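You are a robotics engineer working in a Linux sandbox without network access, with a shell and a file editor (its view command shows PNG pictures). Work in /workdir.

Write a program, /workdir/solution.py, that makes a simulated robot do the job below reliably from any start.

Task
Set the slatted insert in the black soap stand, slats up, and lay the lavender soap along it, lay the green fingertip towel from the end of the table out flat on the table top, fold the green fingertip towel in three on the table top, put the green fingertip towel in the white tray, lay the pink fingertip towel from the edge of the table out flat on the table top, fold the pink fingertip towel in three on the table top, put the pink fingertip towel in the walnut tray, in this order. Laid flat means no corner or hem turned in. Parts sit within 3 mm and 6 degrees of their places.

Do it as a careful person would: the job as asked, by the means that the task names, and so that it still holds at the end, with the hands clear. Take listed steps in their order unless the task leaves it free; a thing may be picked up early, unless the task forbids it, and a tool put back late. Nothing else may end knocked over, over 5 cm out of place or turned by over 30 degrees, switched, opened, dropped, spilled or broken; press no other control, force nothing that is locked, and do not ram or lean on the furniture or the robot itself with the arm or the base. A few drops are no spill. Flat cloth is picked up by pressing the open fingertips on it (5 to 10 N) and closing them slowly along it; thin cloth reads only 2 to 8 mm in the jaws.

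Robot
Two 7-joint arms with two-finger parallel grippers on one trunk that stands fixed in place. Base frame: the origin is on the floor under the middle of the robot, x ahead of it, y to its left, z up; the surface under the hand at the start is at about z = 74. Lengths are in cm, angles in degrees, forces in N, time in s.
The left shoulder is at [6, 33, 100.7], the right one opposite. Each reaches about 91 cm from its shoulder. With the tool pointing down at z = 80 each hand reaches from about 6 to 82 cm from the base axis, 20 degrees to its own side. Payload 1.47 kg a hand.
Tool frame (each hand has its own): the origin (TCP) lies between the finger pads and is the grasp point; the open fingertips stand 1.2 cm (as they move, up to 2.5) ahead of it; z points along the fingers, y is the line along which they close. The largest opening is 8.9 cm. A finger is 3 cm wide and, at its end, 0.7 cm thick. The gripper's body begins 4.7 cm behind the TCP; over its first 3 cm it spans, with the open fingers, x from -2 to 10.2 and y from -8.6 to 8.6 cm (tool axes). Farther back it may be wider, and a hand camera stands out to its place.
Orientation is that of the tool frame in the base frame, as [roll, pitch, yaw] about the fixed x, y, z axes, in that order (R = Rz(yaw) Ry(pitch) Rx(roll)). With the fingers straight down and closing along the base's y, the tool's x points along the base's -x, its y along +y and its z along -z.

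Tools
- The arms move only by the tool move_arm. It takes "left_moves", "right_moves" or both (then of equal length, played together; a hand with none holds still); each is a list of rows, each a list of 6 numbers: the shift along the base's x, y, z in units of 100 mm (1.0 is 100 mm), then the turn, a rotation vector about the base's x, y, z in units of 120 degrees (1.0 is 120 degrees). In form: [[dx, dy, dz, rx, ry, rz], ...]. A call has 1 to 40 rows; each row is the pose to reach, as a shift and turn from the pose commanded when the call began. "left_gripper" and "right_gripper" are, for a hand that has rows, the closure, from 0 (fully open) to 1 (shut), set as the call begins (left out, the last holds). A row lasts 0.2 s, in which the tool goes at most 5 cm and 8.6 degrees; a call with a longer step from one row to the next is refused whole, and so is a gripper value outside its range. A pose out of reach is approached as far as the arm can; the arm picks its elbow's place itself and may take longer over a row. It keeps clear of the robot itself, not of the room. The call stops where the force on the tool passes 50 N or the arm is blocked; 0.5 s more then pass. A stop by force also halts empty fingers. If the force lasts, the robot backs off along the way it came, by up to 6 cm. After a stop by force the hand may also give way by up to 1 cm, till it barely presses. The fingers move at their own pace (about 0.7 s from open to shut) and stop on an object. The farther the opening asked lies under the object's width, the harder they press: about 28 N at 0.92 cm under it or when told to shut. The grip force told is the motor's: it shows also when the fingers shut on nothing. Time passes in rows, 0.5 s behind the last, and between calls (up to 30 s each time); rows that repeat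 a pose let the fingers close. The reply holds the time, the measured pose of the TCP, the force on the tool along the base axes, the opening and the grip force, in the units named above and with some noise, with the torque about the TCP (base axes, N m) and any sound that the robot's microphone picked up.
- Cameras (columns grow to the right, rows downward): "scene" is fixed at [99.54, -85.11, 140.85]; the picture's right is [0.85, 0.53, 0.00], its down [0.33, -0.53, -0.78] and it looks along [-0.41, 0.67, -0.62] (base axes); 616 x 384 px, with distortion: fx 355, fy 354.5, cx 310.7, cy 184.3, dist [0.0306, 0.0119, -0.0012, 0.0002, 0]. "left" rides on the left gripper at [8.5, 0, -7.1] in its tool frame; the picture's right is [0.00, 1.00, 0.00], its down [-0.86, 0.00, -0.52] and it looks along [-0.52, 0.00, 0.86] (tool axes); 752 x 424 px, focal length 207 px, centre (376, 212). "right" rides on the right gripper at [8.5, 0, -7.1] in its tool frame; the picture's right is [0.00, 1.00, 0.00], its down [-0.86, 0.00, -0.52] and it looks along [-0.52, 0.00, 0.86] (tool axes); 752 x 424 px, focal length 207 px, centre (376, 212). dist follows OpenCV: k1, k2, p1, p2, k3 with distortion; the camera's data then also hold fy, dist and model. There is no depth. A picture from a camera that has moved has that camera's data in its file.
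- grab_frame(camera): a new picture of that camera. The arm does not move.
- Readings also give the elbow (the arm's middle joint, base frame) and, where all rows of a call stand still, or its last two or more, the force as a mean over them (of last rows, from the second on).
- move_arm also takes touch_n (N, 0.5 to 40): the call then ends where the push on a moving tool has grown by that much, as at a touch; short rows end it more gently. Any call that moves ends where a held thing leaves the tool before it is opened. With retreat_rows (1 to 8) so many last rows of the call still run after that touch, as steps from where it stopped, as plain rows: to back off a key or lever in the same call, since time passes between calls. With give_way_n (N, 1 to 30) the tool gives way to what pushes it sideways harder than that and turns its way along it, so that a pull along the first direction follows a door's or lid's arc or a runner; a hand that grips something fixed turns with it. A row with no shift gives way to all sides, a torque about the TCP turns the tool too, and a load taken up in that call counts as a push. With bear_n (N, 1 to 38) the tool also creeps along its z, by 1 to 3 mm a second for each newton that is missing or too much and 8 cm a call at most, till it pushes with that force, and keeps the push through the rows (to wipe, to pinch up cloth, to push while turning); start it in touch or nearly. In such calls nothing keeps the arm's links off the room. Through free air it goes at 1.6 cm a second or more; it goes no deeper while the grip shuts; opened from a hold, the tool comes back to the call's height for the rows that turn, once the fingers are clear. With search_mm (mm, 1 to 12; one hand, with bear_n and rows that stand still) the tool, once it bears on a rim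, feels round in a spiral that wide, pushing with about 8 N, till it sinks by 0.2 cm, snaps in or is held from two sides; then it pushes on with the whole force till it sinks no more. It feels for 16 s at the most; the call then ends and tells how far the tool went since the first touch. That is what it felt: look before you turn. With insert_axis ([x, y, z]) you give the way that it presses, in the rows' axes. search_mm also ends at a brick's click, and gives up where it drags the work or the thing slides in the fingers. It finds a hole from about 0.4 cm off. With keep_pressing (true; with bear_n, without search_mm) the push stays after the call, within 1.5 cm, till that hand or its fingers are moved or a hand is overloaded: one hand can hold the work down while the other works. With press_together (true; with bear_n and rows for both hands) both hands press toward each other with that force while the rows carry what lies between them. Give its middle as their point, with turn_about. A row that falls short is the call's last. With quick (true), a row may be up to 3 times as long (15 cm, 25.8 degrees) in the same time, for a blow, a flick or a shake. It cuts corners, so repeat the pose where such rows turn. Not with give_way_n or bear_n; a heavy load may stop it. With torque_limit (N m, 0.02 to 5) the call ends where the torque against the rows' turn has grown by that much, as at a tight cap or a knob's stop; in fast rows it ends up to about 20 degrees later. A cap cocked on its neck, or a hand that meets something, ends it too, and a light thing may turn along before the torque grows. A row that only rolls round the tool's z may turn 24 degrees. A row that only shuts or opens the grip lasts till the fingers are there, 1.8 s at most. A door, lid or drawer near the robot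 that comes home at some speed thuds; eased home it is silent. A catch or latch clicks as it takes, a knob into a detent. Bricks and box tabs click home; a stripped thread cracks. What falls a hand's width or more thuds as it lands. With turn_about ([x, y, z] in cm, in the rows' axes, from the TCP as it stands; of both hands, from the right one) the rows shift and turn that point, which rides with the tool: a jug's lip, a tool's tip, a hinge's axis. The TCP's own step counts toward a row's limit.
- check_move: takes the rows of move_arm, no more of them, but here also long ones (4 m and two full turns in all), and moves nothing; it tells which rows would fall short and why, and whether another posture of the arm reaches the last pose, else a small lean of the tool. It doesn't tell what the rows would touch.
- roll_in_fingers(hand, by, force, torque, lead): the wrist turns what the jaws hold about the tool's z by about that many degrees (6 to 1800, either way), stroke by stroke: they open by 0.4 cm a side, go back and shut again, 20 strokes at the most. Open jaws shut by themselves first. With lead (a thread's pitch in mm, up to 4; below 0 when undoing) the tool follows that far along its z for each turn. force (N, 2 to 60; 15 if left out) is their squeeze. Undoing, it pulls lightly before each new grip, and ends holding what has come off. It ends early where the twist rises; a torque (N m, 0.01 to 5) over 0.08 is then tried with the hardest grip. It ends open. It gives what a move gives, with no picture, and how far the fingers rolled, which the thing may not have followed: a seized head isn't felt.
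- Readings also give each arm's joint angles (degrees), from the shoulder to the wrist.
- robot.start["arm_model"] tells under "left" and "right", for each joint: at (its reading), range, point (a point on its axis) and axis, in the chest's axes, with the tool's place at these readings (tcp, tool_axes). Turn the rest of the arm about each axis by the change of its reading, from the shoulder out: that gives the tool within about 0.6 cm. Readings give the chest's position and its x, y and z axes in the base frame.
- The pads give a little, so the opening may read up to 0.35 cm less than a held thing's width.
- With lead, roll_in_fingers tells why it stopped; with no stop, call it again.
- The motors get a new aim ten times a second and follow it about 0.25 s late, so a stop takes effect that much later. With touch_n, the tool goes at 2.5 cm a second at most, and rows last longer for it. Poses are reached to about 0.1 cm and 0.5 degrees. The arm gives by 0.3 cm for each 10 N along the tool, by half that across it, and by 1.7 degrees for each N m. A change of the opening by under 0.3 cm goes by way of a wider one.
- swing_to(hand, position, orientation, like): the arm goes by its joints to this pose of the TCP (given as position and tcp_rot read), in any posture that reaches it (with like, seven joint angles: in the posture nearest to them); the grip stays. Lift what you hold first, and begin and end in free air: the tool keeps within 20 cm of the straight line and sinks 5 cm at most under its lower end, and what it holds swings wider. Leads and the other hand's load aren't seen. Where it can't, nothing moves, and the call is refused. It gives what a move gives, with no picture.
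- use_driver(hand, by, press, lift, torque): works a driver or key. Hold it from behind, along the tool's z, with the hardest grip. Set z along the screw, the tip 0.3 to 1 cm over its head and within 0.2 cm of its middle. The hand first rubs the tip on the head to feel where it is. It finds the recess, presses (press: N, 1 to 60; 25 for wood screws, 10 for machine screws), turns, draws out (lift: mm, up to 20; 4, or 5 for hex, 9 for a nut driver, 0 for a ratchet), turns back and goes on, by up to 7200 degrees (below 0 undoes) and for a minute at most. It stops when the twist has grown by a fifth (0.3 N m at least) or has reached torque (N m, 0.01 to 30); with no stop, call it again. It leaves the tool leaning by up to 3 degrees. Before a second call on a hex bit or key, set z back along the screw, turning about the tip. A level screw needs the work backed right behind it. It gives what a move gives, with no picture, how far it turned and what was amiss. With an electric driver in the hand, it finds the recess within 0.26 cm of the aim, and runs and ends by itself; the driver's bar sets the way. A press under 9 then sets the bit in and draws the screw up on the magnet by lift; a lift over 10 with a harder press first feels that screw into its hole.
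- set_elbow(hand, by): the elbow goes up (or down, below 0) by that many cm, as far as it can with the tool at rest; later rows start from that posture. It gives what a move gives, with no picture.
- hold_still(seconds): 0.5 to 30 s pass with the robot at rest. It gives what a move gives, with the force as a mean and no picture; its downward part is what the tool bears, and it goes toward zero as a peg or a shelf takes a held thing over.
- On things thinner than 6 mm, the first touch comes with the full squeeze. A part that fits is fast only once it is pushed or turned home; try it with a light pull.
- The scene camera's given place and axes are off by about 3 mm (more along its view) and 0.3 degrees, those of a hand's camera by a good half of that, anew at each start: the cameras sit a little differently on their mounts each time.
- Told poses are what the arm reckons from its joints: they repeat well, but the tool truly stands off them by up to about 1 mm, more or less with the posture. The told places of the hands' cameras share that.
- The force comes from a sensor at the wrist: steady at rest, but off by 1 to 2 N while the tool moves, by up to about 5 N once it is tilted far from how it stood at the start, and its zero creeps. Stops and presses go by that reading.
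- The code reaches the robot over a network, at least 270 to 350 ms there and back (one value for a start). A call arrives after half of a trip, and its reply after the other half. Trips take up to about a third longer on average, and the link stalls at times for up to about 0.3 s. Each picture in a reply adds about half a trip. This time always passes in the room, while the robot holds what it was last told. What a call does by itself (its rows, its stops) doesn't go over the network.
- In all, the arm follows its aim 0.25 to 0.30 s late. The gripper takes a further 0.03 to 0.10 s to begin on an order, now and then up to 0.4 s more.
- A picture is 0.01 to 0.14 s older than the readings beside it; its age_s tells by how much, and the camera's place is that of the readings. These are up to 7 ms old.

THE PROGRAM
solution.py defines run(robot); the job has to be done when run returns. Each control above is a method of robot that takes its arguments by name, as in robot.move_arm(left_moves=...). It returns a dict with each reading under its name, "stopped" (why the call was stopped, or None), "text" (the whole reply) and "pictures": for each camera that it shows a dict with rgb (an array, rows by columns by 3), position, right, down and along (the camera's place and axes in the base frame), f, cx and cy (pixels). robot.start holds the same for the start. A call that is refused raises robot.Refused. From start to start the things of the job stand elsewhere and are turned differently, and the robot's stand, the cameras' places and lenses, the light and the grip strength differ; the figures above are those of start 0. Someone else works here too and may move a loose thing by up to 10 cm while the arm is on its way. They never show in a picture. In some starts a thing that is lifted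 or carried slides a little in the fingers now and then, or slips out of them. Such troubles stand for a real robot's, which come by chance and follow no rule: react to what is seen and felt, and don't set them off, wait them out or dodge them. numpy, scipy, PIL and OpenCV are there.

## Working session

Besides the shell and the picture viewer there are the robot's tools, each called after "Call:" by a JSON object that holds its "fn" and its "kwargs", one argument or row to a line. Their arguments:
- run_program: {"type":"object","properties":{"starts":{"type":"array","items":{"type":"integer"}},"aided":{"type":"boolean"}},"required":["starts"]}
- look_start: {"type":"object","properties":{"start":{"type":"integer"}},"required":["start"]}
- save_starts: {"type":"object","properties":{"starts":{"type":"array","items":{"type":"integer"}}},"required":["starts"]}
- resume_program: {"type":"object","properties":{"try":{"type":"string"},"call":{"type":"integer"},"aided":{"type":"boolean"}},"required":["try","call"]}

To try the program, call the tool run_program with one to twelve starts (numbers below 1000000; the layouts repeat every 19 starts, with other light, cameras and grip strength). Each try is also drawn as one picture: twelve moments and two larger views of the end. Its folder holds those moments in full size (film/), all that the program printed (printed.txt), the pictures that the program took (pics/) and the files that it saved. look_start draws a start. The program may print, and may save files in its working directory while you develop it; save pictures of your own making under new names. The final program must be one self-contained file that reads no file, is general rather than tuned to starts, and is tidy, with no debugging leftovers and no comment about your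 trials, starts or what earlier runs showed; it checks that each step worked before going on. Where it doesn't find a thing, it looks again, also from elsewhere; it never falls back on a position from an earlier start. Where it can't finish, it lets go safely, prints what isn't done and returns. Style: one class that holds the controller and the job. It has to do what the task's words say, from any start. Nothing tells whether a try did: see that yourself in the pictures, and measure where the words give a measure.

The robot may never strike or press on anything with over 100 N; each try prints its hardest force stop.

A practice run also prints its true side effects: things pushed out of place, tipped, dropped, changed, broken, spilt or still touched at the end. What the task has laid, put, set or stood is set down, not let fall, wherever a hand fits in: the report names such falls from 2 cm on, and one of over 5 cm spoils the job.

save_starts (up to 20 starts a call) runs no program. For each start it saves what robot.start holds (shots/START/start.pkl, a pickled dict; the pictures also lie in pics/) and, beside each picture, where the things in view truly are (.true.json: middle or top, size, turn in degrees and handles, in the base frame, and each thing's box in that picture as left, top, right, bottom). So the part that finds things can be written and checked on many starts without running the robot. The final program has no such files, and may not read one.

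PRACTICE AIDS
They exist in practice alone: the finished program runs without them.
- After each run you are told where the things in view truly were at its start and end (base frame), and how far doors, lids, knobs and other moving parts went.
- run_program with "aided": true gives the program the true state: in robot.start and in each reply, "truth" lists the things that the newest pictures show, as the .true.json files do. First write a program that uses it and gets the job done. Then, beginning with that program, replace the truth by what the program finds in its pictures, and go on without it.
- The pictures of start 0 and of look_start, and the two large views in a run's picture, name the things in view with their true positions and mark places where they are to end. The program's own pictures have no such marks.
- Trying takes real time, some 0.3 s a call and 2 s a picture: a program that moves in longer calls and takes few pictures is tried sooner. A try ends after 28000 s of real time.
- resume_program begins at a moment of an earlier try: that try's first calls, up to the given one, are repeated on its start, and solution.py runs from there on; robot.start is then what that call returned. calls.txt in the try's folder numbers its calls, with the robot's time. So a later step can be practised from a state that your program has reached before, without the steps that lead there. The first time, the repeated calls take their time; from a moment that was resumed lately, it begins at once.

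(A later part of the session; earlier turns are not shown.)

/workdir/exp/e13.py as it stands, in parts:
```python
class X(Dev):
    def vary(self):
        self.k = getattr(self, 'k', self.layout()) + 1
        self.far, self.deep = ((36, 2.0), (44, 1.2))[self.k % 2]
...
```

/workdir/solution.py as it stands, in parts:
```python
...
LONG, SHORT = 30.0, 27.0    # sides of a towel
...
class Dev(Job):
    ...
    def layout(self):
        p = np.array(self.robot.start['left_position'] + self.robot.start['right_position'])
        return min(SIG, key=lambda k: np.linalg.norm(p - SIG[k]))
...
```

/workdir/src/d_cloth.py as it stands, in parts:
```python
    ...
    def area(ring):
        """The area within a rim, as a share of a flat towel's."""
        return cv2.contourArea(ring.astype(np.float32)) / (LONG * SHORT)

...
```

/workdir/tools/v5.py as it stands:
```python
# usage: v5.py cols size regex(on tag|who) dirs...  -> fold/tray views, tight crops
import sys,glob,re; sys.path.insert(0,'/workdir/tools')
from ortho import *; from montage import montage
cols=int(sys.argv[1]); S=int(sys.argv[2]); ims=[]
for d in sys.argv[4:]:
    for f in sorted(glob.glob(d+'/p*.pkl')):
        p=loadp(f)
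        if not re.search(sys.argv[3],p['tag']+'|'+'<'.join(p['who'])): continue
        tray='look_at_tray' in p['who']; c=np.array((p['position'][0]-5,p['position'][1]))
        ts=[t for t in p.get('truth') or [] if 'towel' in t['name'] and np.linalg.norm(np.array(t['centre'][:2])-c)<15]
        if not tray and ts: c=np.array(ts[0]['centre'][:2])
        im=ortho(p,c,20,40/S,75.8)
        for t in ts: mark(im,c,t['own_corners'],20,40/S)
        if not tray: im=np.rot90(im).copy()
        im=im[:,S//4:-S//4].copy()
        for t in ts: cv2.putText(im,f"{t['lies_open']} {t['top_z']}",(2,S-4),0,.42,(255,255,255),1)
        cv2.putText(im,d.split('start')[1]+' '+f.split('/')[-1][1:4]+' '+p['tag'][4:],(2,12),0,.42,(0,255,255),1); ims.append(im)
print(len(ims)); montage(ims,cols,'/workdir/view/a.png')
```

```bash
cd /workdir && cat src/d_cloth.py
```

```text
    # ------------------------------------------------------------------ the rim of a towel

    @staticmethod
    def area(ring):
        """The area within a rim, as a share of a flat towel's."""
        return cv2.contourArea(ring.astype(np.float32)) / (LONG * SHORT)

    @staticmethod
    def box(ring):
        """The smallest rectangle round a rim: its place (heading within 45 degrees of x), depth and width."""
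        centre, size, angle = cv2.minAreaRect(ring.astype(np.float32))
        return np.r_[centre, wrap(angle, 90)], *(size[::-1] if abs(wrap(angle, 180)) > 45 else size)

    @staticmethod
    def angles(ring, near, far):
        """The inner angle at each point of a rim, between its stretches from near to far points away."""
        ahead, behind = (np.roll(ring, way * far, 0) - np.roll(ring, way * near, 0) for way in (-1, 1))
        return (heading(behind.T) - heading(ahead.T)) % 360

    @staticmethod
    def arc(ring, first, last):
        return np.roll(ring, -first, 0)[:(last - first) % len(ring) + 1]

    @staticmethod
    def bulge(arc):
        return np.abs((arc - arc[0]) @ direction(heading(arc[-1] - arc[0]) + 90)).max()

    @staticmethod
    def inward(ring, point):
        return unit(ring[distance(ring, point) < 6].mean(0) - point + 0.05 * (ring.mean(0) - point))

    def corners(self, ring):
        """The tips of a rim, as {index: fault}. A true corner of one layer is sharp, square and evenly lit."""
        sharp, angle = self.angles(ring, 0, 10), self.angles(ring, 2, 16)
        faults = {}
        for k in np.flatnonzero((sharp == ndimage.minimum_filter1d(sharp, 21, mode="wrap")) & (sharp < 170)):
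            light = self.shading[distance(self.shading, ring[k]) < 3.5, 2]
            uneven = light.std() if len(light) > 20 else 0.1
            faults[k] = max(sharp[k] - 100, 0) / 12 + abs(angle[k] - 91) / 40 + np.log(max(uneven, 0.015) / 0.015)
        return faults

    def whole_hems(self, ring):
        """Stretches of a rim that may be a whole hem between two true corners, as (fault, start, end)."""
        corners, hems = self.corners(ring), []
        for a, b in itertools.permutations(corners, 2):
            misfit = np.abs(distance(ring[a], ring[b]) + 1 - [SHORT, LONG]).min()
            hems.append((misfit / 2 + self.bulge(self.arc(ring, a, b)) / 1.5 + (corners[a] + corners[b]) / 2, ring[a], ring[b]))
        return hems

    def is_flat(self, ring):
        """True if the rim has four straight sides of full length: no corner or hem is turned in."""
        corners = [np.argmin(distance(ring, corner)) for corner in box_corners(*self.box(ring))]
        sides = [self.arc(ring, a, b) for a, b in zip(corners, np.roll(corners, -1))]
        lengths, bulge = np.array([distance(s[0], s[-1]) for s in sides]), max(self.bulge(s) for s in sides)
        self.log("flat?", np.round(lengths, 1), round(bulge, 1), round(self.area(ring), 2))  # DEV
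        whole = any(np.all(lengths > np.array(full) - 2) for full in ([LONG, SHORT] * 2, [SHORT, LONG] * 2))
        return whole and bulge < 0.85 and self.area(ring) > 0.935

    # ------------------------------------------------------------------ handling cloth

    def survey(self, colour, centre=None, height=0.4):
        """A towel's rim as seen from above the middle of the free area, or from above another spot."""
        x, y = self.middle if centre is None else centre[:2]
        hand = "left" if y > self.middle[1] + 10 and not self.holding else "right"
        self.colour = colour  # DEV
        self.travel({hand: [max(x - 1.5, self.least_x(hand)), y, 28, SIDE[hand] * 180, 13]}, JAWS)
        picture = self.picture(hand)
        heap = self.outline(picture, "pink", (x, y)) if colour == "green" and centre is None else None
        if heap is not None:
            self.places["pink"] = heap
        ring = self.outline(picture, colour, (x, y), height=height)
        if ring is None:
            self.let_go()
            self.look_around(colour)
            ring = self.places[colour]
        self.places[colour] = ring
        return ring

    def room(self, colour, xy):
        """How far a point is from the table's edges, the trays' rims, the stand and the other towel."""
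        others = [distance(self.places[c], xy).min() for c in CLOTH if c != colour]
        return min(xy[0] - self.bounds[0], self.bounds[2] - xy[1], self.off(xy, "stand") - 2, *others,
                   *(abs(self.off(xy, tray)) for tray in TRAY.values()))

    def pinch(self, grasps, opening=4.5, above=2.0, press=6):
        """Presses the open fingertips on cloth and closes them along it. A grasp is a pose without a height."""
        if not self.travel({h: [x, y, above, *stance] for h, (x, y, *stance) in grasps.items()}, opening):
            return False
        self.move({h: [[*grasp[:2], -0.3]] for h, grasp in grasps.items()}, speed=2.5, touch_n=4)
        if len(grasps) > 1:
            self.jaws(grasps, None, rows=4, bear_n=press)
        for stage in (5, 3, 0) if opening > 5 else (0,):
            self.jaws(grasps, stage, bear_n=press)
        self.holding |= set(grasps)
        if all(self.gap(h) > 0.2 for h in grasps):
            return True
        self.release(grasps, opening)
        return False

    def pinch_either_way(self, hand, spot, closing, above=2.0):
        """Pinches along a heading or, where the cloth will not buckle that way, across it."""
        return any(self.pinch({hand: (*spot, self.yaw_for(hand, closing + twist))}, above=above) for twist in (0, 90))

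    def has_cloth(self):
        return all(self.gap(h) > 0.1 for h in self.holding)

    def carry(self, routes, speed=16):
        return self.has_cloth() and self.move(routes, speed) and self.has_cloth()

    def let_go(self):
        """Lays what the hands hold on the free area and opens them."""
        routes = {}
        for h in self.holding:
            x, y, height = self.pose(h)[:3]
            if height > 9:
                y = np.clip(y, self.middle[1] - 14 + 6 * SIDE[h], self.middle[1] + 14 + 6 * SIDE[h])
                routes[h] = [[self.middle[0] - 6, y, height], [self.middle[0] + 8, y, 3.5]]
            else:
                routes[h] = [[x, y, min(height, 3.5)]] * 2
        if routes:
            self.move(routes, speed=14)
            self.release(list(routes), 5)

    # ------------------------------------------------------------------ laying a towel flat

    def pick_up(self, hand, colour):
        """Lifts a towel by a spot well within it and clear of other things."""
        ring = self.places[colour]
        spots = [ring.mean(0) + share * (point - ring.mean(0)) for point in ring[::8] for share in (0, 0.35, 0.7)]
        spot = max(spots, key=lambda xy: min(self.room(colour, xy), distance(ring, xy).min() + 1))
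        return (self.pinch_either_way(hand, spot, 0, above=7)
                and self.carry({hand: [[*spot, 9], [max(spot[0], self.least_x(hand)), spot[1], 30]]}))

    def clear_free_area(self):
        """Moves the pink towel, which lies in the green one's way, to the far left corner."""
        goal = np.array([self.middle[0] + 21, self.bounds[2] - 13])
        if self.pick_up("left", "pink") and self.carry({"left": [[*goal, 28], [*goal, 4]]}):
            self.release(["left"], 5)
        self.let_go()
        self.survey("pink", goal)
        self.find_free_area("pink")

    def trail(self, spot, closing):
        """Lifts the towel with the left hand and draws it out over the free area, so that a corner trails last."""
        x, y = self.middle
        course = [[x - 12 + 26 * share, y - 19 + 37 * share, z] for share, z in ((0, 38), (0.75, 20), (1, 8))]
        return (self.pinch_either_way("left", spot, closing, above=5)
                and self.carry({"left": [[max(spot[0], self.least_x("left")), spot[1], 36], [*course[0], 145]]}, 24)
                and self.carry({"left": course[1:]}, 18))

    def draw_taut(self, x, y, height, yaw, widest):
        """Lifts the towel between both hands and pulls it just taut. Gives half the distance between the hands."""
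        half = min(distance(self.pose("left"), self.pose("right")) - 0.6, widest - 4) / 2
        if self.carry({h: [[*self.pose(h)[:2], 9], [x, y + SIDE[h] * half, height, SIDE[h] * yaw]] for h in HANDS}, 18):
            self.move({h: [[x, y + SIDE[h] * widest / 2, height]] for h in HANDS}, speed=2.5, touch_n=2)
        self.log("drawn", distance(self.pose("left"), self.pose("right")))  # DEV
        return distance(self.pose("left"), self.pose("right")) / 2 - 0.15

    def lay_doubled(self, colour, ring, tip):
        """Takes one hem beside the trailing corner as well and lays the towel doubled, with the other hem in the open."""
        held, choices = self.pose("left")[:2], []
        for way in (1, -1):
            arc = ring[(tip + way * np.arange(self.far)) % len(ring)]
            spot = arc[-1] + self.deep * direction(heading(arc[-1] - arc[-16]) + way * 90)
            aside = abs((spot - held) @ direction(heading(ring[tip] - held) + 90))
            choices.append((aside - self.bulge(arc[4:]) - 5 * max(3 - self.room(colour, spot), 0), spot))
        spot = max(choices, key=lambda choice: choice[0])[1]
        if distance(spot, held) > 18 and self.pinch_either_way("right", spot, heading(held - spot)):
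            x, y = self.middle + [0, 3]
            half = self.draw_taut(x - 11, y, 27, 180, 38)
            self.carry({h: [[x + 11.5, y + SIDE[h] * half, 2.5]] for h in HANDS})

    def open_out(self, colour, ring):
        """One try at opening a crumpled towel out so far that a whole hem shows."""
        choices = []
        for k, fault in self.corners(ring).items():
            inward = self.inward(ring, ring[k])
            spot = ring[k] + 3 * inward
            awkward = max(3.5 - self.room(colour, spot), 0) + max(self.middle[1] - 20 - spot[1], 0) + max(spot[0] - 72, 0)
            choices.append((fault + 3 * awkward, spot, heading(inward)))
        fault, spot, closing = min(choices, key=lambda choice: choice[0], default=(np.inf, None, None))
        if fault > 15:
            if self.pick_up("right", colour):
                self.carry({"right": [[*(self.middle - [6, 4]), 30]]})
        elif self.trail(spot, closing):
            ring = self.survey(colour)
            if self.holding:
                tip = int(np.argmax(distance(ring, self.pose("left"))))
                length, angle = distance(ring[tip], self.pose("left")), self.angles(ring, 2, 16)[tip]
                self.log("trailed", round(length, 1), round(angle))  # DEV
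                if length > 24 and angle < 115:
                    self.tag = "doubled%d" % self.far  # DEV
                    self.lay_doubled(colour, ring, tip)

    @staticmethod
    def hem_grasps(start, end):
        """The way a hem faces (1 away from the robot, -1 toward it) and the grasps at its corners."""
        along = unit(end - start)
        outward = np.array([along[1], -along[0]])
        way = 1 if outward[0] > 0 else -1
        spots = [end - 2 * along - 1.2 * outward, start + 2 * along - 1.2 * outward][::way]
        return way, {h: (*spot, SIDE[h] * 270 + heading(way * outward)) for h, spot in zip(HANDS, spots)}

    def lay_by_hem(self, start, end):
        """Takes a hem by its corners, lets the towel hang and lays it on the free area with that hem leading."""
        way, grasps = self.hem_grasps(start, end)
        depth = LONG if distance(start, end) < 27.6 else SHORT
        (x, y), hang = self.middle - [way * depth / 2, 0], depth - 3.75
        if self.pinch(grasps, 3.5):
            half = self.draw_taut(x - way * 1.6, y, hang + 5, 270, LONG - 3)
            course = (-1.6, hang + 2.75), (-0.6, hang - 0.75), (6.4, hang - 2.75), (hang - 3.85, 6), (hang + 1.7, 3.5), (hang + 0.3, 1.2)
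            if self.carry({h: [[x + way * u, y + SIDE[h] * half, z] for u, z in course] for h in HANDS}):
                self.release(HANDS, 4.5)
        return way

    def lay_flat(self, colour):
        """Lays a towel out flat on the free area. Gives its rim, or None."""
        ring, way, lays = self.survey(colour, self.places[colour].mean(0)), 0, 0
        for _ in range(30):
            if (colour == "green" and distance(ring.mean(0), self.middle) < 20
                    and outside(self.places["pink"], np.r_[self.middle, 0], 32, 35.6).min() < 0):
                self.tag = "clear"  # DEV
                self.clear_free_area()
                ring = self.survey(colour)
            if self.is_flat(ring) and distance(ring.mean(0), self.middle) < 5:
                return ring
            hems = [(fault + way * unit(b - a)[1], a, b) for fault, a, b in self.whole_hems(ring)
                    if fault < 3.2 and abs(unit(b - a)[1]) > 0.64
                    and all(self.room(colour, np.array(g[:2])) > 1.4 and SIDE[h] * (g[1] - self.middle[1]) > -8
                            for h, g in self.hem_grasps(a, b)[1].items())]
            if hems and self.area(ring) > 0.42 and lays < (6 if self.area(ring) > 0.75 else 2):
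                self.tag = "hem"; self.log("hems", [round(h[0], 1) for h in hems])  # DEV
                way, lays = self.lay_by_hem(*min(hems, key=lambda hem: hem[0])[1:]), lays + 1
            else:
                self.tag = "trail"; self.vary()  # DEV
                self.open_out(colour, ring)
                way = lays = 0
            self.let_go()
            ring = self.survey(colour)
        return None
```

```bash
cd /workdir && cat src/e_fold.py; ls src/; cat src/dev.py; cat exp/e13.py
```

```text
    # ------------------------------------------------------------------ folding and putting away

    def is_strip(self, ring, length):
        """True if a rim is that of a towel folded in three."""
        _, *sides = self.box(ring)
        third = LONG * SHORT / length / 3
        self.log("strip?", np.round(sides, 1), round(self.area(ring), 2))  # DEV
        return (abs(max(sides) - length) < 2.2 and min(sides) < third + 3.3
                and 0.28 < self.area(ring) < 0.43 and self.area(ring) * LONG * SHORT > 0.8 * sides[0] * sides[1])

    def fold_in_three(self, ring):
        """Takes up the far fold line at both ends and lays it on the near hem. Gives the length of the strip."""
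        place, depth, width = self.box(ring)
        third, length = (LONG / 3, SHORT) if depth > width else (SHORT / 3, LONG)
        ahead, aside, radius = direction(place[2]), direction(place[2] + 90), third - 1.75
        spots = {h: place[:2] + (third / 2 + 0.8) * ahead + SIDE[h] * (width / 2 - 2) * aside for h in HANDS}
        course = [(radius * (np.cos(t) - 1), 0.6 + (radius - 0.6) * np.sin(t)) for t in np.radians(range(30, 180, 30))]
        course.append((-0.9 - 2 * radius, 1.6))
        if (self.pinch({h: (*spots[h], SIDE[h] * 270 + place[2]) for h in HANDS}, 3.5)
                and self.carry({h: [[*(spots[h] + u * ahead), z] for u, z in course] for h in HANDS}, 10)):
            self.release(HANDS, 4.5)
        self.let_go()
        return length

    def look_at_tray(self, tray):
        x, y = self.places[tray][:2]
        self.travel({"right": [x - 1.5, y, 28, -180, 13]}, JAWS)
        return self.picture("right")

    def locate_tray(self, tray):
        """Measures where an empty tray stands now."""
        for _ in range(3):
            picture, expected = self.look_at_tray(tray), self.places[tray]
            clear, rough = self.find(picture, tray, expected, 34)
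            self.log("tray", tray, round(clear, 2), rough)  # DEV
            if clear < 0.5:
                self.look_around(tray)
                continue
            self.places[tray] = self.fit(picture, tray, rough, span=(0.6, 0.4, 4))[1]
            if distance(rough, expected) < 4:
                return
        raise LookupError("cannot find: " + tray)

    def scoop_up(self, colour, ring):
        """Slips a finger under one end of the strip to take all three layers. Gives the way that end points, or None."""
        place, _, width = self.box(ring)
        self.vary_scoop()  # DEV
        ends = []
        for side in (-1, 1):
            outward = side * direction(place[2] + 90)
            spot = ring[(ring - place[:2]) @ outward > width / 2 - 3].mean(0)
            spot += (width / 2 - (spot - place[:2]) @ outward) * outward
            ends.append((min(self.off(spot, "walnut tray"), distance(self.places["pink"], spot).min() - 2 if colour == "green" else 20),
                         side, spot - (0.485 * self.wide - 0.75) * outward, outward))
        _, side, spot, outward = max(ends, key=lambda end: end[0])
        if self.pinch({"right": (*spot, place[2] - 180, 0, 13.5 * side)}, self.wide, 3.2, 9):
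            if self.gap("right") > 0.7 and self.carry({"right": [[*(spot - 6 * outward), 10]]}) and self.gap("right") > 0.62:
                return outward
            self.move({"right": [[*(spot - 1.5 * outward), 2.2]]}, speed=10)
        return None

    def lay_in_tray(self, outward, length, tray):
        """Lets the strip hang before the table and draws it over the tray's near rim, which smooths its layers."""
        goal, (x, y, _, yaw, *_) = self.places[tray], self.pose("right")
        along = direction(goal[2])
        first, last = (self.bounds[0] - 3.5 - goal[0]) / along[0], length / 2 - 4.6
        course = (first, length + 2), (first, 10), (-10, 7), (4, 5), (last, 4.5), (last - 1, 2.2)
        route = [[*(goal[:2] + u * along), z] for u, z in course]
        route[0].append(yaw + wrap(goal[2] - heading(outward)))
        route[3] += [route[0][3], 0, 0]
        if self.carry({"right": [[x + 3, y, length + 2], route[0]]}) and self.carry({"right": route[1:]}, 11):
            self.release(["right"], 4.5)
        self.let_go()

    def lies_in_tray(self, colour, length):
        """True if the towel lies folded within the rim of its tray."""
        tray = TRAY[colour]
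        picture = self.look_at_tray(tray)
        score, place = self.fit(picture, tray, self.places[tray])
        ring = self.outline(picture, colour, place, height=2.0)
        if ring is None:
            return False
        self.places[colour], beyond = ring, outside(ring, place, *SHAPE[tray][:2]).max()
        self.log("in tray?", round(score, 2), round(distance(place, self.places[tray]), 2), round(beyond, 2))  # DEV
        return self.is_strip(ring, length) and distance(place, self.places[tray]) < 1.2 and beyond < 0.3

    def put_in_tray(self, colour, length):
        """Puts the folded towel in its tray. True if it lies there neatly."""
        self.locate_tray(TRAY[colour])
        for _ in range(4):
            ring = self.survey(colour, height=1.6)
            if not self.is_strip(ring, length):
                break
            self.tag = "tray"  # DEV
            outward = self.scoop_up(colour, ring)
            if outward is not None:
                self.lay_in_tray(outward, length, TRAY[colour])
                return self.lies_in_tray(colour, length)
            self.let_go()
        return False

    def put_away(self, colour):
        """Lays a towel flat, folds it and puts it in its tray; begins again where a step went wrong."""
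        self.find_free_area("pink" if colour == "green" else None)
        for _ in range(6):
            ring = self.lay_flat(colour)
            if ring is None:
                break
            self.tag = "fold"  # DEV
            if self.put_in_tray(colour, self.fold_in_three(ring)):
                return True
        return False

    def do_job(self):
        steps = [("set the insert in the stand and lay the soap on it", self.set_up_stand),
                 ("lay out, fold and put away the green towel", lambda: self.put_away("green")),
                 ("lay out, fold and put away the pink towel", lambda: self.put_away("pink")),
                 ("leave the soap in its place", lambda: self.set_in_stand("soap", slack=0.36))]
        try:
            self.take_posture()
            self.look_around(*SHAPE, *CLOTH)
            self.find_free_area("pink")
            while steps and steps[0][1]():
                self.log("DONE", steps[0][0])  # DEV
                steps.pop(0)
        except (LookupError, self.robot.Refused) as error:
            print("Stopped:", error)
        self.let_go()
        self.take_posture()
        for name, _ in steps:
            print("Not done:", name)


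def run(robot):
    Job(robot).do_job()
a_base.py
b_eye.py
c_parts.py
core.py
core_old.py
d_cloth.py
dev.py
e_fold.py
eye.py

import time, pickle, sys
np.set_printoptions(precision=2, suppress=True, linewidth=200, legacy='1.25')
SIG = {SIGS}
ARM = {'at': [36.45, -24.29, -15.56, 121.73, -6.4, 81.83, -156.89], 'point': [[6.0, 33.0, 0.0], [6.0, 33.0, 0.0], [-3.7, 40.16, 26.71], [0.85, 38.55, 28.79], [33.37, 25.61, 31.54], [33.37, 25.61, 31.54], [40.36, 22.62, 21.83]], 'axis': [[0.0, 0.0, -1.0], [0.5941, 0.8044, 0.0], [0.3309, -0.2444, -0.9115], [0.3757, 0.9202, -0.1103], [-0.9103, 0.3887, 0.1423], [0.3927, 0.9197, 0.0], [0.0001, 0.0, 1.0]]}
class Dev(Job):
    def __init__(self, robot):
        self.t0 = time.time(); self.f = open('log.txt', 'w'); self.n = 0; self.truth = robot.start.get('truth'); self.seen = {}
        super().__init__(robot)
        self.note_truth(robot.start)
    def note_truth(self, r):
        if r.get('truth'):
            self.truth = r['truth']
            for t in r['truth']: self.seen[t['name']] = t
    def log(self, *a):
        print(f"[{time.time()-self.t0:4.0f} {self.state['time']:5.1f} #{self.n}]", *a, file=self.f, flush=True)
    def call(self, name, **args):
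        r = super().call(name, **args); self.n += 1; self.note_truth(r)
        who = []; fr = sys._getframe(1)
        while fr and len(who) < 3:
            if fr.f_code.co_name not in ('call', 'move', 'jaws', 'picture', 'release', '<genexpr>', '<listcomp>', '<dictcomp>'): who.append(fr.f_code.co_name)
            fr = fr.f_back
        if name == 'move_arm':
            s = ' '.join(f"{h[0].upper()}{np.round(self.pose(h)[:3],1).tolist()} F{r[h+'_contact_force']} g{self.gap(h)}" for h in HANDS if h + '_moves' in args)
            extra = ' | '.join(l for l in r['text'].split('\n') if not l.startswith(('time', 'left_', 'right_', 'chest', 'left joints', 'right joints')))
            extra = extra.replace('the force on the tool changed by as much as was asked', 'TOUCH').split('; the commanded pose')[0]
            import re
            tally = re.findall(r'(?:hardest press of base|stops so far)[^|]*\|? ?', extra)
            for t in tally: extra = extra.replace(t, '')
            tally = ' '.join(t.strip(' |') for t in tally)
            if tally != getattr(self, 'tally', ''): extra = 'NEW ' + tally + ' ' + extra
            self.tally = tally
            self.log('mv', '<'.join(who[:2]), len(args.get('left_moves') or args.get('right_moves')), s, extra[:260], *(['ELBOW', round(self.heel() - self.bounds[2], 1), r['left_joint angles'][:4]] if self.bounds and self.heel() > self.bounds[2] + 10.8 else []))
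        elif name == 'grab_frame':
            p = dict(r['pictures'][args['camera']]); p['truth'] = r.get('truth'); p['who'] = who; p['state'] = {k: v for k, v in self.state.items() if k not in ('pictures', 'text', 'truth')}
            p['gap'] = self.state.get(args['camera'] + '_finger_gap'); p['middle'] = self.middle; p['bounds'] = self.bounds; p['places'] = dict(self.places); p["tag"] = getattr(self, "tag", ""); p["colour"] = getattr(self, "colour", "green")
            rgb = p.pop('rgb'); p['png'] = cv2.imencode('.png', rgb)[1]
            pickle.dump(p, open(f'p{self.n:03d}_{args["camera"]}.pkl', 'wb'))
            self.log('pic', args['camera'], '<'.join(who), [(t['own_corners'], t['lies_open']) for t in (r.get('truth') or []) if 'towel' in t['name'] and self.middle is not None and distance(t['centre'], self.middle) < 22])
        else: self.log(name, r['text'][:60].replace('\n', ' | '), r.get('stopped'))
        return r
    def heel(self):
        m = ARM; R = np.eye(3); t = np.zeros(3); q = self.state['left_joint angles']
        for i in range(4):
            Ri = turn(unit(m['axis'][i]), q[i] - m['at'][i]); p = np.array(m['point'][i]); t = R @ (p - Ri @ p) + t; R = R @ Ri
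        p, a = R @ m['point'][4] + t, R @ unit(m['axis'][4]); e = np.array(self.state['left_elbow']) - [0, 0, 100.71]
        return (p + a * ((e - p) @ a))[1]
    def layout(self):
        p = np.array(self.robot.start['left_position'] + self.robot.start['right_position'])
        return min(SIG, key=lambda k: np.linalg.norm(p - SIG[k]))
    def begin(self):
        self.take_posture()
        self.look_around('stand', 'insert', 'soap', 'walnut tray', 'white tray', 'green', 'pink')
        self.find_free_area('pink'); self.log('bounds', self.bounds, 'middle', self.middle)

    def snap(self):
        self.call('grab_frame', camera='scene')
    def rejoin(self, data):
        self.bounds, self.middle = data['bounds'], np.array(data['middle'])
        self.places = {k: np.array(v) for k, v in data['places'].items()}
        for h in HANDS:
            yaw = heading(-self.frame(h)[1][:, 0]); self.stance[h] = np.array([SIDE[h] * 200 + wrap(yaw - SIDE[h] * 200), 13 * (h == 'right'), 0])

class X(Dev):
    def vary(self):
        self.k = getattr(self, 'k', self.layout()) + 1
        self.far, self.deep = ((36, 2.0), (44, 1.2))[self.k % 2]
    def vary_scoop(self):
        self.j = getattr(self, 'j', self.layout()) + 1
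        self.wide = (7.6, 8.6)[self.j % 2]
    def lies_in_tray(self, colour, length):
        ok = super().lies_in_tray(colour, length)
        t = self.places[TRAY[colour]]; w = [w for w in self.truth if 'towel' in w['name'] and distance(w['centre'], t) < 12]
        if w:
            c = np.array(w[0]['own_corners'])[:, :2] - t[:2]
            self.log('NEAT', colour, self.wide, length, ok, np.round(np.c_[c @ direction(t[2]), c @ direction(t[2] + 90)], 1).tolist(), w[0]['lies_open'])
        return ok
def run(robot):
    J = X(robot); J.do_job(); print(round(J.state['time']))
```

```bash
cd /workdir && python3 - <<'E'
import re
p='src/d_cloth.py'; s=open(p).read()
s=s.replace("np.arange(self.far)","np.arange(40)").replace("self.deep * direction","1.6 * direction")
s=s.replace('self.tag = "doubled%d" % self.far  # DEV','self.tag = "doubled"  # DEV').replace('self.tag = "trail"; self.vary()  # DEV','self.tag = "trail"  # DEV')
open(p,'w').write(s)
p='src/e_fold.py'; s=open(p).read()
s=s.replace("        self.vary_scoop()  # DEV\n","")
s=s.replace("spot - (0.485 * self.wide - 0.75) * outward","spot - 3.15 * outward").replace("self.wide, 3.2, 9","8.0, 3.2, 9")
s=s.replace("""min(sides) < third + 3.3
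                and 0.28 < self.area(ring) < 0.43 and self.area(ring) * LONG * SHORT > 0.8 * sides[0] * sides[1])""","""min(sides) < third + 2.4
                and 0.29 < self.area(ring) < 0.385 and self.area(ring) * LONG * SHORT > 0.835 * sides[0] * sides[1])""")
open(p,'w').write(s)
p='exp/e13.py'; s=open(p).read()
s=s.replace("""    def vary(self):
        self.k = getattr(self, 'k', self.layout()) + 1
        self.far, self.deep = ((36, 2.0), (44, 1.2))[self.k % 2]
    def vary_scoop(self):
        self.j = getattr(self, 'j', self.layout()) + 1
        self.wide = (7.6, 8.6)[self.j % 2]
""","").replace("colour, self.wide, length","colour, 8.0, length")
open(p,'w').write(s)
E
python3 tools/build.py exp/e13.py && grep -n "self.wide\|self.far\|self.deep\|vary" solution.py; cat tools/t_final.py | head -40
```

```text
import sys,glob,pickle,numpy as np
for d in sorted(glob.glob(sys.argv[1])):
    last=None
    for f in sorted(glob.glob(d+'/p*.pkl'))[::-1]:
        T={t['name']:t for t in pickle.load(open(f,'rb'))['truth'] or []}
        if all(k in T for k in ('soap stand','slatted insert','lavender soap')):
            s=np.array(T['soap stand']['centre'][:2])
            print(d[-2:],*[np.round(np.array(T[k]['centre'][:2])-s,1)+0 for k in ('slatted insert','lavender soap')],end='; '); break
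```

Call:
{"fn": "run_program", "kwargs": {
  "starts": [113,132,108,110,105,106,107,109],
  "aided": true
}}

```text
start 113: the program ran to its end; ended at 920 s after 353 calls; force stops 0; side effects: none; picture: runs/032_start113/film.png
truly, at the start (base frame, cm): slatted insert middle [57.6, -6.4, 74.8], turned 76.0 degrees; lavender soap middle [71.3, -34.7, 75.1], turned -65.0 degrees; fingertip towel middle [58.7, 10.4, 76.5], its own corners [[63.6, 9.6, 74.3], [58.5, 1.5, 74.3], [51.8, 2.4, 74.3], [66.7, 14.7, 74.3]], 23% lying open; table top top [65.0, -45.5, 74.0], turned -90.0 degrees; tray white top [48.5, -67.9, 74.6], turned 4.0 degrees; fingertip towel middle [35.0, 8.2, 76.0], its own corners [[38.3, 15.8, 74.3], [44.0, 7.9, 74.3], [23.0, 3.2, 74.3], [36.1, 13.5, 76.7]], 34% lying open; tray walnut top [43.1, -49.1, 74.6], turned -4.0 degrees; white tray middle [48.5, -67.9, 75.3], turned 4.0 degrees; walnut tray middle [43.1, -49.1, 75.3], turned -4.0 degrees
truly, at the end (base frame, cm): slatted insert middle [62.1, -23.5, 75.8], turned 90.0 degrees; lavender soap middle [61.9, -23.6, 77.8], turned 91.0 degrees; fingertip towel middle [48.9, -67.8, 75.5], its own corners [[62.9, -71.4, 74.9], [33.5, -71.3, 74.9], [34.3, -66.1, 76.7], [63.2, -62.6, 76.6]], 36% lying open; table top top [65.0, -45.5, 74.0], turned -90.0 degrees; tray white top [48.5, -67.9, 74.6], turned 4.0 degrees; fingertip towel middle [43.0, -48.8, 75.6], its own corners [[56.6, -53.8, 76.6], [28.4, -50.1, 76.6], [27.9, -45.5, 74.9], [57.3, -45.1, 74.9]], 36% lying open; tray walnut top [43.1, -49.1, 74.6], turned -4.0 degrees; soap stand middle [62.0, -23.5, 74.9], turned -90.0 degrees; walnut tray middle [43.1, -49.1, 75.3], turned -4.0 degrees
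920

start 132: the program ran to its end; ended at 711 s after 279 calls; force stops 0; side effects: none; picture: runs/032_start132/film.png
truly, at the start (base frame, cm): slatted insert middle [57.6, -6.4, 74.8], turned 76.0 degrees; lavender soap middle [71.3, -34.7, 75.1], turned -65.0 degrees; fingertip towel middle [58.7, 10.3, 76.5], its own corners [[63.6, 9.5, 74.3], [58.5, 1.4, 74.3], [51.8, 2.4, 74.3], [66.7, 14.6, 74.3]], 23% lying open; table top top [65.0, -45.5, 74.0], turned -90.0 degrees; tray white top [48.5, -67.9, 74.6], turned 4.0 degrees; fingertip towel middle [35.0, 8.2, 76.0], its own corners [[38.3, 15.8, 74.3], [44.0, 7.9, 74.3], [23.0, 3.2, 74.3], [36.1, 13.4, 76.7]], 34% lying open; tray walnut top [43.0, -49.1, 74.6], turned -4.0 degrees; walnut tray middle [43.0, -49.1, 75.3], turned -4.0 degrees; soap stand middle [62.0, -23.5, 74.9], turned -90.0 degrees
truly, at the end (base frame, cm): slatted insert middle [62.0, -23.4, 75.8], turned 90.0 degrees; lavender soap middle [62.1, -23.5, 77.8], turned 90.0 degrees; fingertip towel middle [47.8, -67.9, 75.5], its own corners [[33.4, -72.9, 74.9], [62.4, -71.8, 75.2], [61.7, -62.8, 76.3], [32.9, -65.9, 76.7]], 36% lying open; table top top [65.0, -45.5, 74.0], turned -90.0 degrees; tray white top [48.5, -67.9, 74.6], turned 4.0 degrees; fingertip towel middle [43.4, -48.8, 75.6], its own corners [[55.8, -44.4, 74.9], [55.6, -54.3, 76.2], [31.1, -51.3, 77.7], [29.3, -45.1, 75.3]], 35% lying open; tray walnut top [43.0, -49.1, 74.6], turned -4.0 degrees; soap stand middle [62.0, -23.5, 74.9], turned -90.0 degrees; walnut tray middle [43.0, -49.1, 75.3], turned -4.0 degrees
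711

start 108: the program ran to its end; ended at 535 s after 206 calls; force stops 0; side effects: none; picture: runs/032_start108/film.png
truly, at the start (base frame, cm): slatted insert middle [51.4, -2.8, 74.8], turned 54.0 degrees; lavender soap middle [72.5, -16.0, 75.1], turned 63.0 degrees; fingertip towel middle [58.7, 20.4, 76.5], its own corners [[63.6, 19.6, 74.3], [58.5, 11.5, 74.3], [51.8, 12.4, 74.3], [66.7, 24.7, 74.3]], 23% lying open; table top top [65.0, -35.5, 74.0], turned -90.0 degrees; tray white top [43.8, -57.6, 74.6], turned -6.0 degrees; fingertip towel middle [38.4, 18.2, 75.9], its own corners [[40.2, 25.7, 74.3], [48.4, 17.7, 74.3], [26.0, 14.1, 74.3], [39.1, 23.3, 75.8]], 36% lying open; tray walnut top [44.0, -37.6, 74.6], turned 6.0 degrees; walnut tray middle [44.0, -37.6, 75.3], turned 6.0 degrees; soap stand middle [62.0, -13.5, 74.9], turned -90.0 degrees; white tray middle [43.8, -57.6, 75.3], turned -6.0 degrees
truly, at the end (base frame, cm): slatted insert middle [62.1, -13.4, 75.8], turned 90.0 degrees; lavender soap middle [62.1, -13.5, 77.8], turned 90.0 degrees; fingertip towel middle [43.1, -58.2, 75.5], its own corners [[27.4, -58.8, 74.9], [56.6, -64.1, 75.0], [57.4, -54.8, 76.5], [28.7, -54.7, 76.6]], 37% lying open; table top top [65.0, -35.5, 74.0], turned -90.0 degrees; tray white top [43.8, -57.6, 74.6], turned -6.0 degrees; fingertip towel middle [44.3, -37.0, 75.5], its own corners [[58.7, -39.7, 76.6], [30.3, -41.5, 76.6], [28.9, -35.1, 74.9], [58.0, -31.0, 74.9]], 35% lying open; tray walnut top [44.0, -37.6, 74.6], turned 6.0 degrees; walnut tray middle [44.0, -37.6, 75.3], turned 6.0 degrees; soap stand middle [62.0, -13.5, 74.9], turned -90.0 degrees
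535

start 110: the program ran to its end; ended at 649 s after 244 calls; force stops 0; side effects: none; picture: runs/032_start110/film.png
truly, at the start (base frame, cm): slatted insert middle [63.4, 13.5, 74.8], turned -68.0 degrees; lavender soap middle [68.7, -17.7, 75.1], turned 124.0 degrees; fingertip towel middle [58.7, 30.3, 76.5], its own corners [[63.6, 29.6, 74.3], [58.5, 21.5, 74.3], [52.2, 22.2, 74.3], [66.7, 34.7, 74.3]], 23% lying open; table top top [65.0, -25.5, 74.0], turned -90.0 degrees; tray white top [47.1, -48.4, 74.6], turned -7.0 degrees; fingertip towel middle [39.6, 26.9, 75.9], its own corners [[41.7, 34.3, 74.3], [49.5, 26.9, 74.3], [27.8, 21.8, 74.3], [39.1, 32.7, 77.1]], 39% lying open; tray walnut top [42.8, -26.1, 74.6], turned 10.0 degrees; walnut tray middle [42.8, -26.1, 75.3], turned 10.0 degrees; soap stand middle [62.0, -3.5, 74.9], turned -90.0 degrees; white tray middle [47.1, -48.4, 75.3], turned -7.0 degrees
truly, at the end (base frame, cm): slatted insert middle [62.0, -3.5, 75.8], turned -90.0 degrees; lavender soap middle [62.0, -3.6, 77.8], turned -89.0 degrees; fingertip towel middle [47.4, -48.4, 75.6], its own corners [[32.1, -44.2, 74.9], [61.4, -45.0, 74.9], [61.4, -54.1, 76.7], [32.8, -50.7, 76.5]], 36% lying open; table top top [65.0, -25.5, 74.0], turned -90.0 degrees; tray white top [47.1, -48.4, 74.6], turned -7.0 degrees; fingertip towel middle [43.8, -25.5, 75.6], its own corners [[54.8, -18.6, 74.9], [57.9, -28.4, 76.1], [32.5, -31.8, 77.8], [28.8, -24.5, 74.9]], 36% lying open; tray walnut top [42.8, -26.1, 74.6], turned 10.0 degrees; walnut tray middle [42.8, -26.1, 75.3], turned 10.0 degrees; soap stand middle [62.0, -3.5, 74.9], turned -90.0 degrees; white tray middle [47.1, -48.4, 75.3], turned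 -7.0 degrees
649

start 105: the program ran to its end; ended at 789 s after 303 calls; force stops 0; side effects: none; picture: runs/032_start105/film.png
truly, at the start (base frame, cm): slatted insert middle [79.4, 6.1, 74.8], turned -123.0 degrees; lavender soap middle [63.7, -19.5, 75.1], turned 12.0 degrees; fingertip towel middle [63.7, 25.4, 76.5], its own corners [[68.5, 24.6, 74.3], [63.5, 16.5, 74.3], [56.8, 17.4, 74.3], [71.7, 29.7, 74.3]], 23% lying open; table top top [70.0, -30.5, 74.0], turned -90.0 degrees; tray white top [53.6, -52.1, 74.6], turned 0.0 degrees; fingertip towel middle [40.0, 23.2, 76.0], its own corners [[43.3, 30.8, 74.3], [49.0, 22.9, 74.3], [28.0, 18.2, 74.3], [41.1, 28.5, 76.7]], 34% lying open; tray walnut top [46.4, -34.8, 74.6], turned -1.0 degrees; walnut tray middle [46.4, -34.8, 75.3], turned -1.0 degrees; soap stand middle [67.0, -8.5, 74.9], turned -90.0 degrees
truly, at the end (base frame, cm): slatted insert middle [67.0, -8.5, 75.8], turned -90.0 degrees; lavender soap middle [67.1, -8.5, 77.8], turned 90.0 degrees; fingertip towel middle [54.8, -51.9, 75.5], its own corners [[41.1, -55.9, 74.9], [41.2, -49.0, 76.4], [67.8, -47.6, 76.5], [67.7, -56.9, 74.9]], 36% lying open; table top top [70.0, -30.5, 74.0], turned -90.0 degrees; tray white top [53.6, -52.1, 74.6], turned 0.0 degrees; fingertip towel middle [46.9, -33.9, 75.6], its own corners [[31.8, -31.4, 75.0], [61.1, -29.6, 74.9], [60.0, -38.6, 76.6], [32.6, -36.5, 76.7]], 35% lying open; tray walnut top [46.4, -34.8, 74.6], turned -1.0 degrees; walnut tray middle [46.4, -34.8, 75.3], turned -1.0 degrees; soap stand middle [67.0, -8.5, 74.9], turned -90.0 degrees; white tray middle [53.6, -52.1, 75.3], turned 0.0 degrees
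789

start 106: the program ran to its end; ended at 515 s after 197 calls; force stops 0; side effects: none; picture: runs/032_start106/film.png
truly, at the start (base frame, cm): slatted insert middle [52.8, 18.9, 74.8], turned 79.0 degrees; lavender soap middle [52.6, -2.9, 75.1], turned -159.0 degrees; fingertip towel middle [58.7, 40.4, 76.5], its own corners [[63.5, 39.6, 74.3], [58.5, 31.5, 74.3], [51.8, 32.4, 74.3], [66.7, 44.7, 74.3]], 23% lying open; table top top [65.0, -15.5, 74.0], turned -90.0 degrees; tray white top [48.6, -38.6, 74.6], turned -2.0 degrees; fingertip towel middle [35.0, 38.2, 76.0], its own corners [[38.3, 45.8, 74.3], [44.0, 37.9, 74.3], [23.0, 33.2, 74.3], [36.1, 43.5, 76.7]], 34% lying open; tray walnut top [45.7, -18.3, 74.6], turned 2.0 degrees; walnut tray middle [45.7, -18.3, 75.3], turned 2.0 degrees; soap stand middle [62.0, 6.5, 74.9], turned -90.0 degrees; white tray middle [48.6, -38.6, 75.3], turned -2.0 degrees
truly, at the end (base frame, cm): slatted insert middle [62.1, 6.5, 75.8], turned 90.0 degrees; lavender soap middle [62.1, 6.6, 77.8], turned -90.0 degrees; fingertip towel middle [48.0, -37.9, 75.5], its own corners [[60.2, -44.3, 74.9], [61.5, -35.0, 76.5], [35.5, -31.7, 76.5], [34.5, -42.5, 74.9]], 36% lying open; table top top [65.0, -15.5, 74.0], turned -90.0 degrees; tray white top [48.6, -38.6, 74.6], turned -2.0 degrees; fingertip towel middle [46.9, -17.8, 75.5], its own corners [[31.3, -15.6, 74.9], [61.0, -13.1, 74.9], [61.2, -21.9, 76.4], [32.2, -20.3, 76.8]], 37% lying open; tray walnut top [45.7, -18.3, 74.6], turned 2.0 degrees; walnut tray middle [45.7, -18.3, 75.3], turned 2.0 degrees; white tray middle [48.6, -38.6, 75.3], turned -2.0 degrees; soap stand middle [62.0, 6.5, 74.9], turned -90.0 degrees
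514

start 107: the program ran to its end; ended at 934 s after 360 calls; force stops 0; side effects: none; picture: runs/032_start107/film.png
truly, at the start (base frame, cm): slatted insert middle [51.0, 7.0, 74.8], turned 7.0 degrees; lavender soap middle [53.0, -10.3, 75.1], turned -43.0 degrees; fingertip towel middle [58.7, 30.4, 76.5], its own corners [[63.5, 29.6, 74.3], [58.5, 21.5, 74.3], [51.8, 22.4, 74.3], [66.7, 34.7, 74.3]], 23% lying open; table top top [65.0, -25.5, 74.0], turned -90.0 degrees; tray white top [41.5, -48.8, 74.6], turned -1.0 degrees; fingertip towel middle [35.0, 28.2, 76.0], its own corners [[38.3, 35.8, 74.3], [44.0, 27.9, 74.3], [23.0, 23.2, 74.3], [36.1, 33.5, 76.7]], 34% lying open; tray walnut top [44.6, -27.6, 74.6], turned 9.0 degrees; walnut tray middle [44.6, -27.6, 75.3], turned 9.0 degrees; soap stand middle [62.0, -3.5, 74.9], turned -90.0 degrees; white tray middle [41.5, -48.8, 75.3], turned -1.0 degrees
truly, at the end (base frame, cm): slatted insert middle [62.0, -3.5, 75.8], turned -90.0 degrees; lavender soap middle [62.0, -3.5, 77.8], turned 90.0 degrees; fingertip towel middle [42.3, -48.4, 75.6], its own corners [[28.3, -43.9, 76.6], [56.1, -44.4, 76.3], [55.8, -54.0, 75.0], [26.5, -50.2, 75.1]], 36% lying open; table top top [65.0, -25.5, 74.0], turned -90.0 degrees; tray white top [41.5, -48.8, 74.6], turned -1.0 degrees; fingertip towel middle [45.5, -27.1, 75.6], its own corners [[31.0, -25.2, 74.9], [33.5, -33.1, 76.9], [58.2, -30.0, 76.4], [57.1, -20.2, 74.9]], 35% lying open; tray walnut top [44.6, -27.6, 74.6], turned 9.0 degrees; walnut tray middle [44.6, -27.6, 75.3], turned 9.0 degrees; soap stand middle [62.0, -3.5, 74.9], turned -90.0 degrees; white tray middle [41.5, -48.8, 75.3], turned -1.0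 degrees
933

start 109: the program ran to its end; ended at 706 s after 275 calls; force stops 0; side effects: none; picture: runs/032_start109/film.png
truly, at the start (base frame, cm): slatted insert middle [67.2, 23.1, 74.8], turned -61.0 degrees; lavender soap middle [71.4, -10.4, 75.1], turned 173.0 degrees; fingertip towel middle [63.7, 40.4, 76.5], its own corners [[68.5, 39.6, 74.3], [63.5, 31.5, 74.3], [56.8, 32.4, 74.3], [71.7, 44.7, 74.3]], 23% lying open; table top top [70.0, -15.5, 74.0], turned -90.0 degrees; tray white top [51.9, -36.3, 74.6], turned -9.0 degrees; fingertip towel middle [40.0, 38.2, 76.0], its own corners [[43.3, 45.8, 74.3], [49.0, 37.9, 74.3], [28.0, 33.2, 74.3], [41.1, 43.5, 76.7]], 34% lying open; tray walnut top [47.8, -16.2, 74.6], turned -5.0 degrees; white tray middle [51.9, -36.3, 75.3], turned -9.0 degrees; blue pyjama top middle [67.4, -69.9, 76.9], its own corners (two of the hem, then the upper outer ends) [[72.2, -71.9, 74.2], [65.7, -71.4, 74.1], [58.9, -72.0, 74.1], [73.9, -66.2, 74.1]], the middle of its top edge [61.9, -68.5, 76.2], 20% lying open
truly, at the end (base frame, cm): slatted insert middle [67.0, 6.6, 75.8], turned -90.0 degrees; lavender soap middle [67.0, 6.6, 77.8], turned 90.0 degrees; fingertip towel middle [52.6, -36.9, 75.5], its own corners [[36.8, -37.9, 74.9], [65.9, -43.8, 75.1], [67.7, -34.9, 76.6], [38.3, -32.2, 76.5]], 37% lying open; table top top [70.0, -15.5, 74.0], turned -90.0 degrees; tray white top [51.9, -36.3, 74.6], turned -9.0 degrees; fingertip towel middle [49.6, -16.6, 75.6], its own corners [[63.6, -22.0, 76.5], [35.1, -18.3, 76.9], [34.7, -12.6, 74.9], [63.8, -13.2, 74.9]], 35% lying open; tray walnut top [47.8, -16.2, 74.6], turned -5.0 degrees; walnut tray middle [47.8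, -16.2, 75.3], turned -5.0 degrees; white tray middle [51.9, -36.3, 75.3], turned -9.0 degrees; soap stand middle [67.0, 6.5, 74.9], turned -90.0 degrees
706
```

```bash
cd /workdir; grep -h "NEAT" runs/032_*/log.txt | cut -c1-170; grep -l "NEW\|ELBOW" runs/032_*/log.txt; grep -h "ELBOW" runs/032_*/log.txt | sed 's/.*ELBOW/ELBOW/' | sort -k2 -n | tail -5;  grep -h "NEW" runs/032_*/log.txt | cut -c1-220 | head; python3 tools/v5.py 9 210 'lies_in_tray' runs/032_*
```

```text
[ 549 281.8 #117] NEAT green 8.0 27.0 True [[-12.6, -3.8], [-12.4, 3.1], [14.2, 4.3], [14.0, -5.0]] 0.36
[1888 776.9 #298] NEAT pink 8.0 30.0 True [[-15.4, 2.8], [13.9, 4.9], [12.9, -4.1], [-14.5, -2.3]] 0.35
[ 534 265.4 #110] NEAT green 8.0 27.0 True [[11.3, -5.2], [12.4, 4.1], [-13.7, 6.7], [-14.4, -4.2]] 0.36
[1139 501.6 #192] NEAT pink 8.0 30.0 True [[-14.6, 3.3], [15.2, 4.7], [15.1, -4.1], [-13.9, -1.4]] 0.37
[ 551 287.3 #119] NEAT green 8.0 30.0 False [[-15.5, -2.3], [13.8, -5.4], [14.2, 4.2], [-14.1, 2.0]] 0.36
[1071 496.2 #198] NEAT green 8.0 30.0 True [[-13.4, 4.6], [14.4, 4.4], [14.2, -5.2], [-15.1, -1.7]] 0.36
[2236 921.4 #355] NEAT pink 8.0 27.0 True [[-13.4, 4.0], [-12.1, -4.2], [12.8, -4.8], [13.2, 5.1]] 0.35
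[ 602 279.0 #113] NEAT green 8.0 30.0 True [[-16.5, -3.0], [13.1, -5.3], [12.9, 4.0], [-15.6, 1.2]] 0.37
[1226 522.9 #201] NEAT pink 8.0 30.0 True [[14.1, -3.9], [-14.3, -2.8], [-15.1, 3.7], [14.3, 4.8]] 0.35
[ 618 319.1 #136] NEAT green 8.0 30.0 True [[-14.9, -3.6], [14.8, -5.3], [15.3, 3.8], [-14.2, 2.2]] 0.37
[ 993 482.1 #196] NEAT pink 8.0 30.0 False [[14.8, 5.6], [-14.3, 3.6], [-13.1, -3.7], [14.2, -5.1]] 0.35
[1553 694.8 #270] NEAT pink 8.0 30.0 True [[16.1, -4.4], [-12.6, -3.1], [-13.5, 2.5], [15.5, 4.4]] 0.35
[ 814 382.0 #149] NEAT green 8.0 30.0 True [[-15.4, 2.4], [13.7, 5.3], [14.9, -3.7], [-13.9, -3.9]] 0.36
[1445 636.9 #239] NEAT pink 8.0 27.0 True [[12.8, 5.3], [14.3, -4.8], [-11.3, -4.1], [-13.8, 3.8]] 0.36
[1263 641.3 #253] NEAT green 8.0 30.0 True [[14.4, -4.5], [-14.9, -2.6], [-13.8, 2.6], [15.3, 4.2]] 0.36
[2021 907.8 #348] NEAT pink 8.0 30.0 True [[14.0, -4.2], [-14.4, -2.5], [-15.2, 2.1], [14.1, 4.5]] 0.36
[ 483 258.7 #110] NEAT green 8.0 30.0 True [[-15.4, -3.8], [13.6, -4.7], [13.6, 4.3], [-15.4, 3.2]] 0.36
[1480 698.0 #274] NEAT pink 8.0 27.0 True [[12.4, 5.3], [12.8, -4.6], [-11.8, -3.2], [-14.0, 2.9]] 0.35
runs/032_start105/log.txt
runs/032_start113/log.txt
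runs/032_start132/log.txt
ELBOW 15.3 [97.6, -13.1, -73.0, 112.4]
ELBOW 15.5 [100.9, -16.8, -65.2, 120.8]
ELBOW 16.5 [102.6, -15.7, -75.3, 112.2]
ELBOW 16.5 [105.2, -18.3, -70.2, 118.4]
ELBOW 16.6 [103.7, -16.9, -72.8, 114.1]
[ 357 201.7 #86] mv travel<look_at_tray 14 L[45.6, 12.4, 22.5] F[0.1, -0.3, -0.6] g8.89 R[43.8, -62.6, 24.8] F[0.1, 0.5, 0.1] g8.89 NEW hardest press of base, trunk or arm so far: 79 N stops so far: 1 the left forearm le
[ 363 209.3 #89] mv travel<look_at_tray 13 L[47.9, 15.0, 24.5] F[0.2, -0.7, -0.6] g8.89 R[45.7, -54.0, 27.7] F[-1.2, 0.2, -0.4] g8.89 NEW hardest press of base, trunk or arm so far: 79 N stops so far: 3 the left forearm 
[ 369 214.8 #93] mv travel<survey 4 L[49.4, 17.1, 25.0] F[0.9, -0.5, -0.2] g8.89 R[38.0, -20.8, 28.0] F[0.2, 0.1, -0.2] g8.89 NEW hardest press of base, trunk or arm so far: 79 N stops so far: 4 the left forearm leant on
[ 375 222.3 #97] mv travel<pinch 8 L[49.5, 17.3, 25.0] F[0.2, -0.4, -0.2] g8.01 R[33.0, -32.7, 3.2] F[0.2, 0.4, 0.3] g8.01 NEW hardest press of base, trunk or arm so far: 79 N stops so far: 5  ELBOW 14.4 [98.9, -11.8, -7
[1368 647.9 #253] mv travel<look_at_tray 15 L[44.2, 11.7, 21.8] F[0.9, -0.3, -1.2] g8.89 R[38.4, -46.0, 24.1] F[0.0, 0.7, -0.8] g8.89 NEW hardest press of base, trunk or arm so far: 79 N stops so far: 6 the left forearm 
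[1375 655.1 #256] mv travel<look_at_tray 9 L[49.6, 18.1, 25.0] F[0.8, -0.2, -0.9] g8.89 R[41.5, -49.7, 28.0] F[-0.2, 0.4, -0.7] g8.89 NEW hardest press of base, trunk or arm so far: 79 N stops so far: 7 the left forearm 
[1382 662.3 #260] mv travel<survey 4 L[49.6, 18.1, 25.1] F[0.6, -0.4, -0.7] g8.89 R[37.9, -19.9, 28.0] F[-0.4, 0.5, -0.8] g8.89 NEW hardest press of base, trunk or arm so far: 79 N stops so far: 8 the left forearm leant 
18
```

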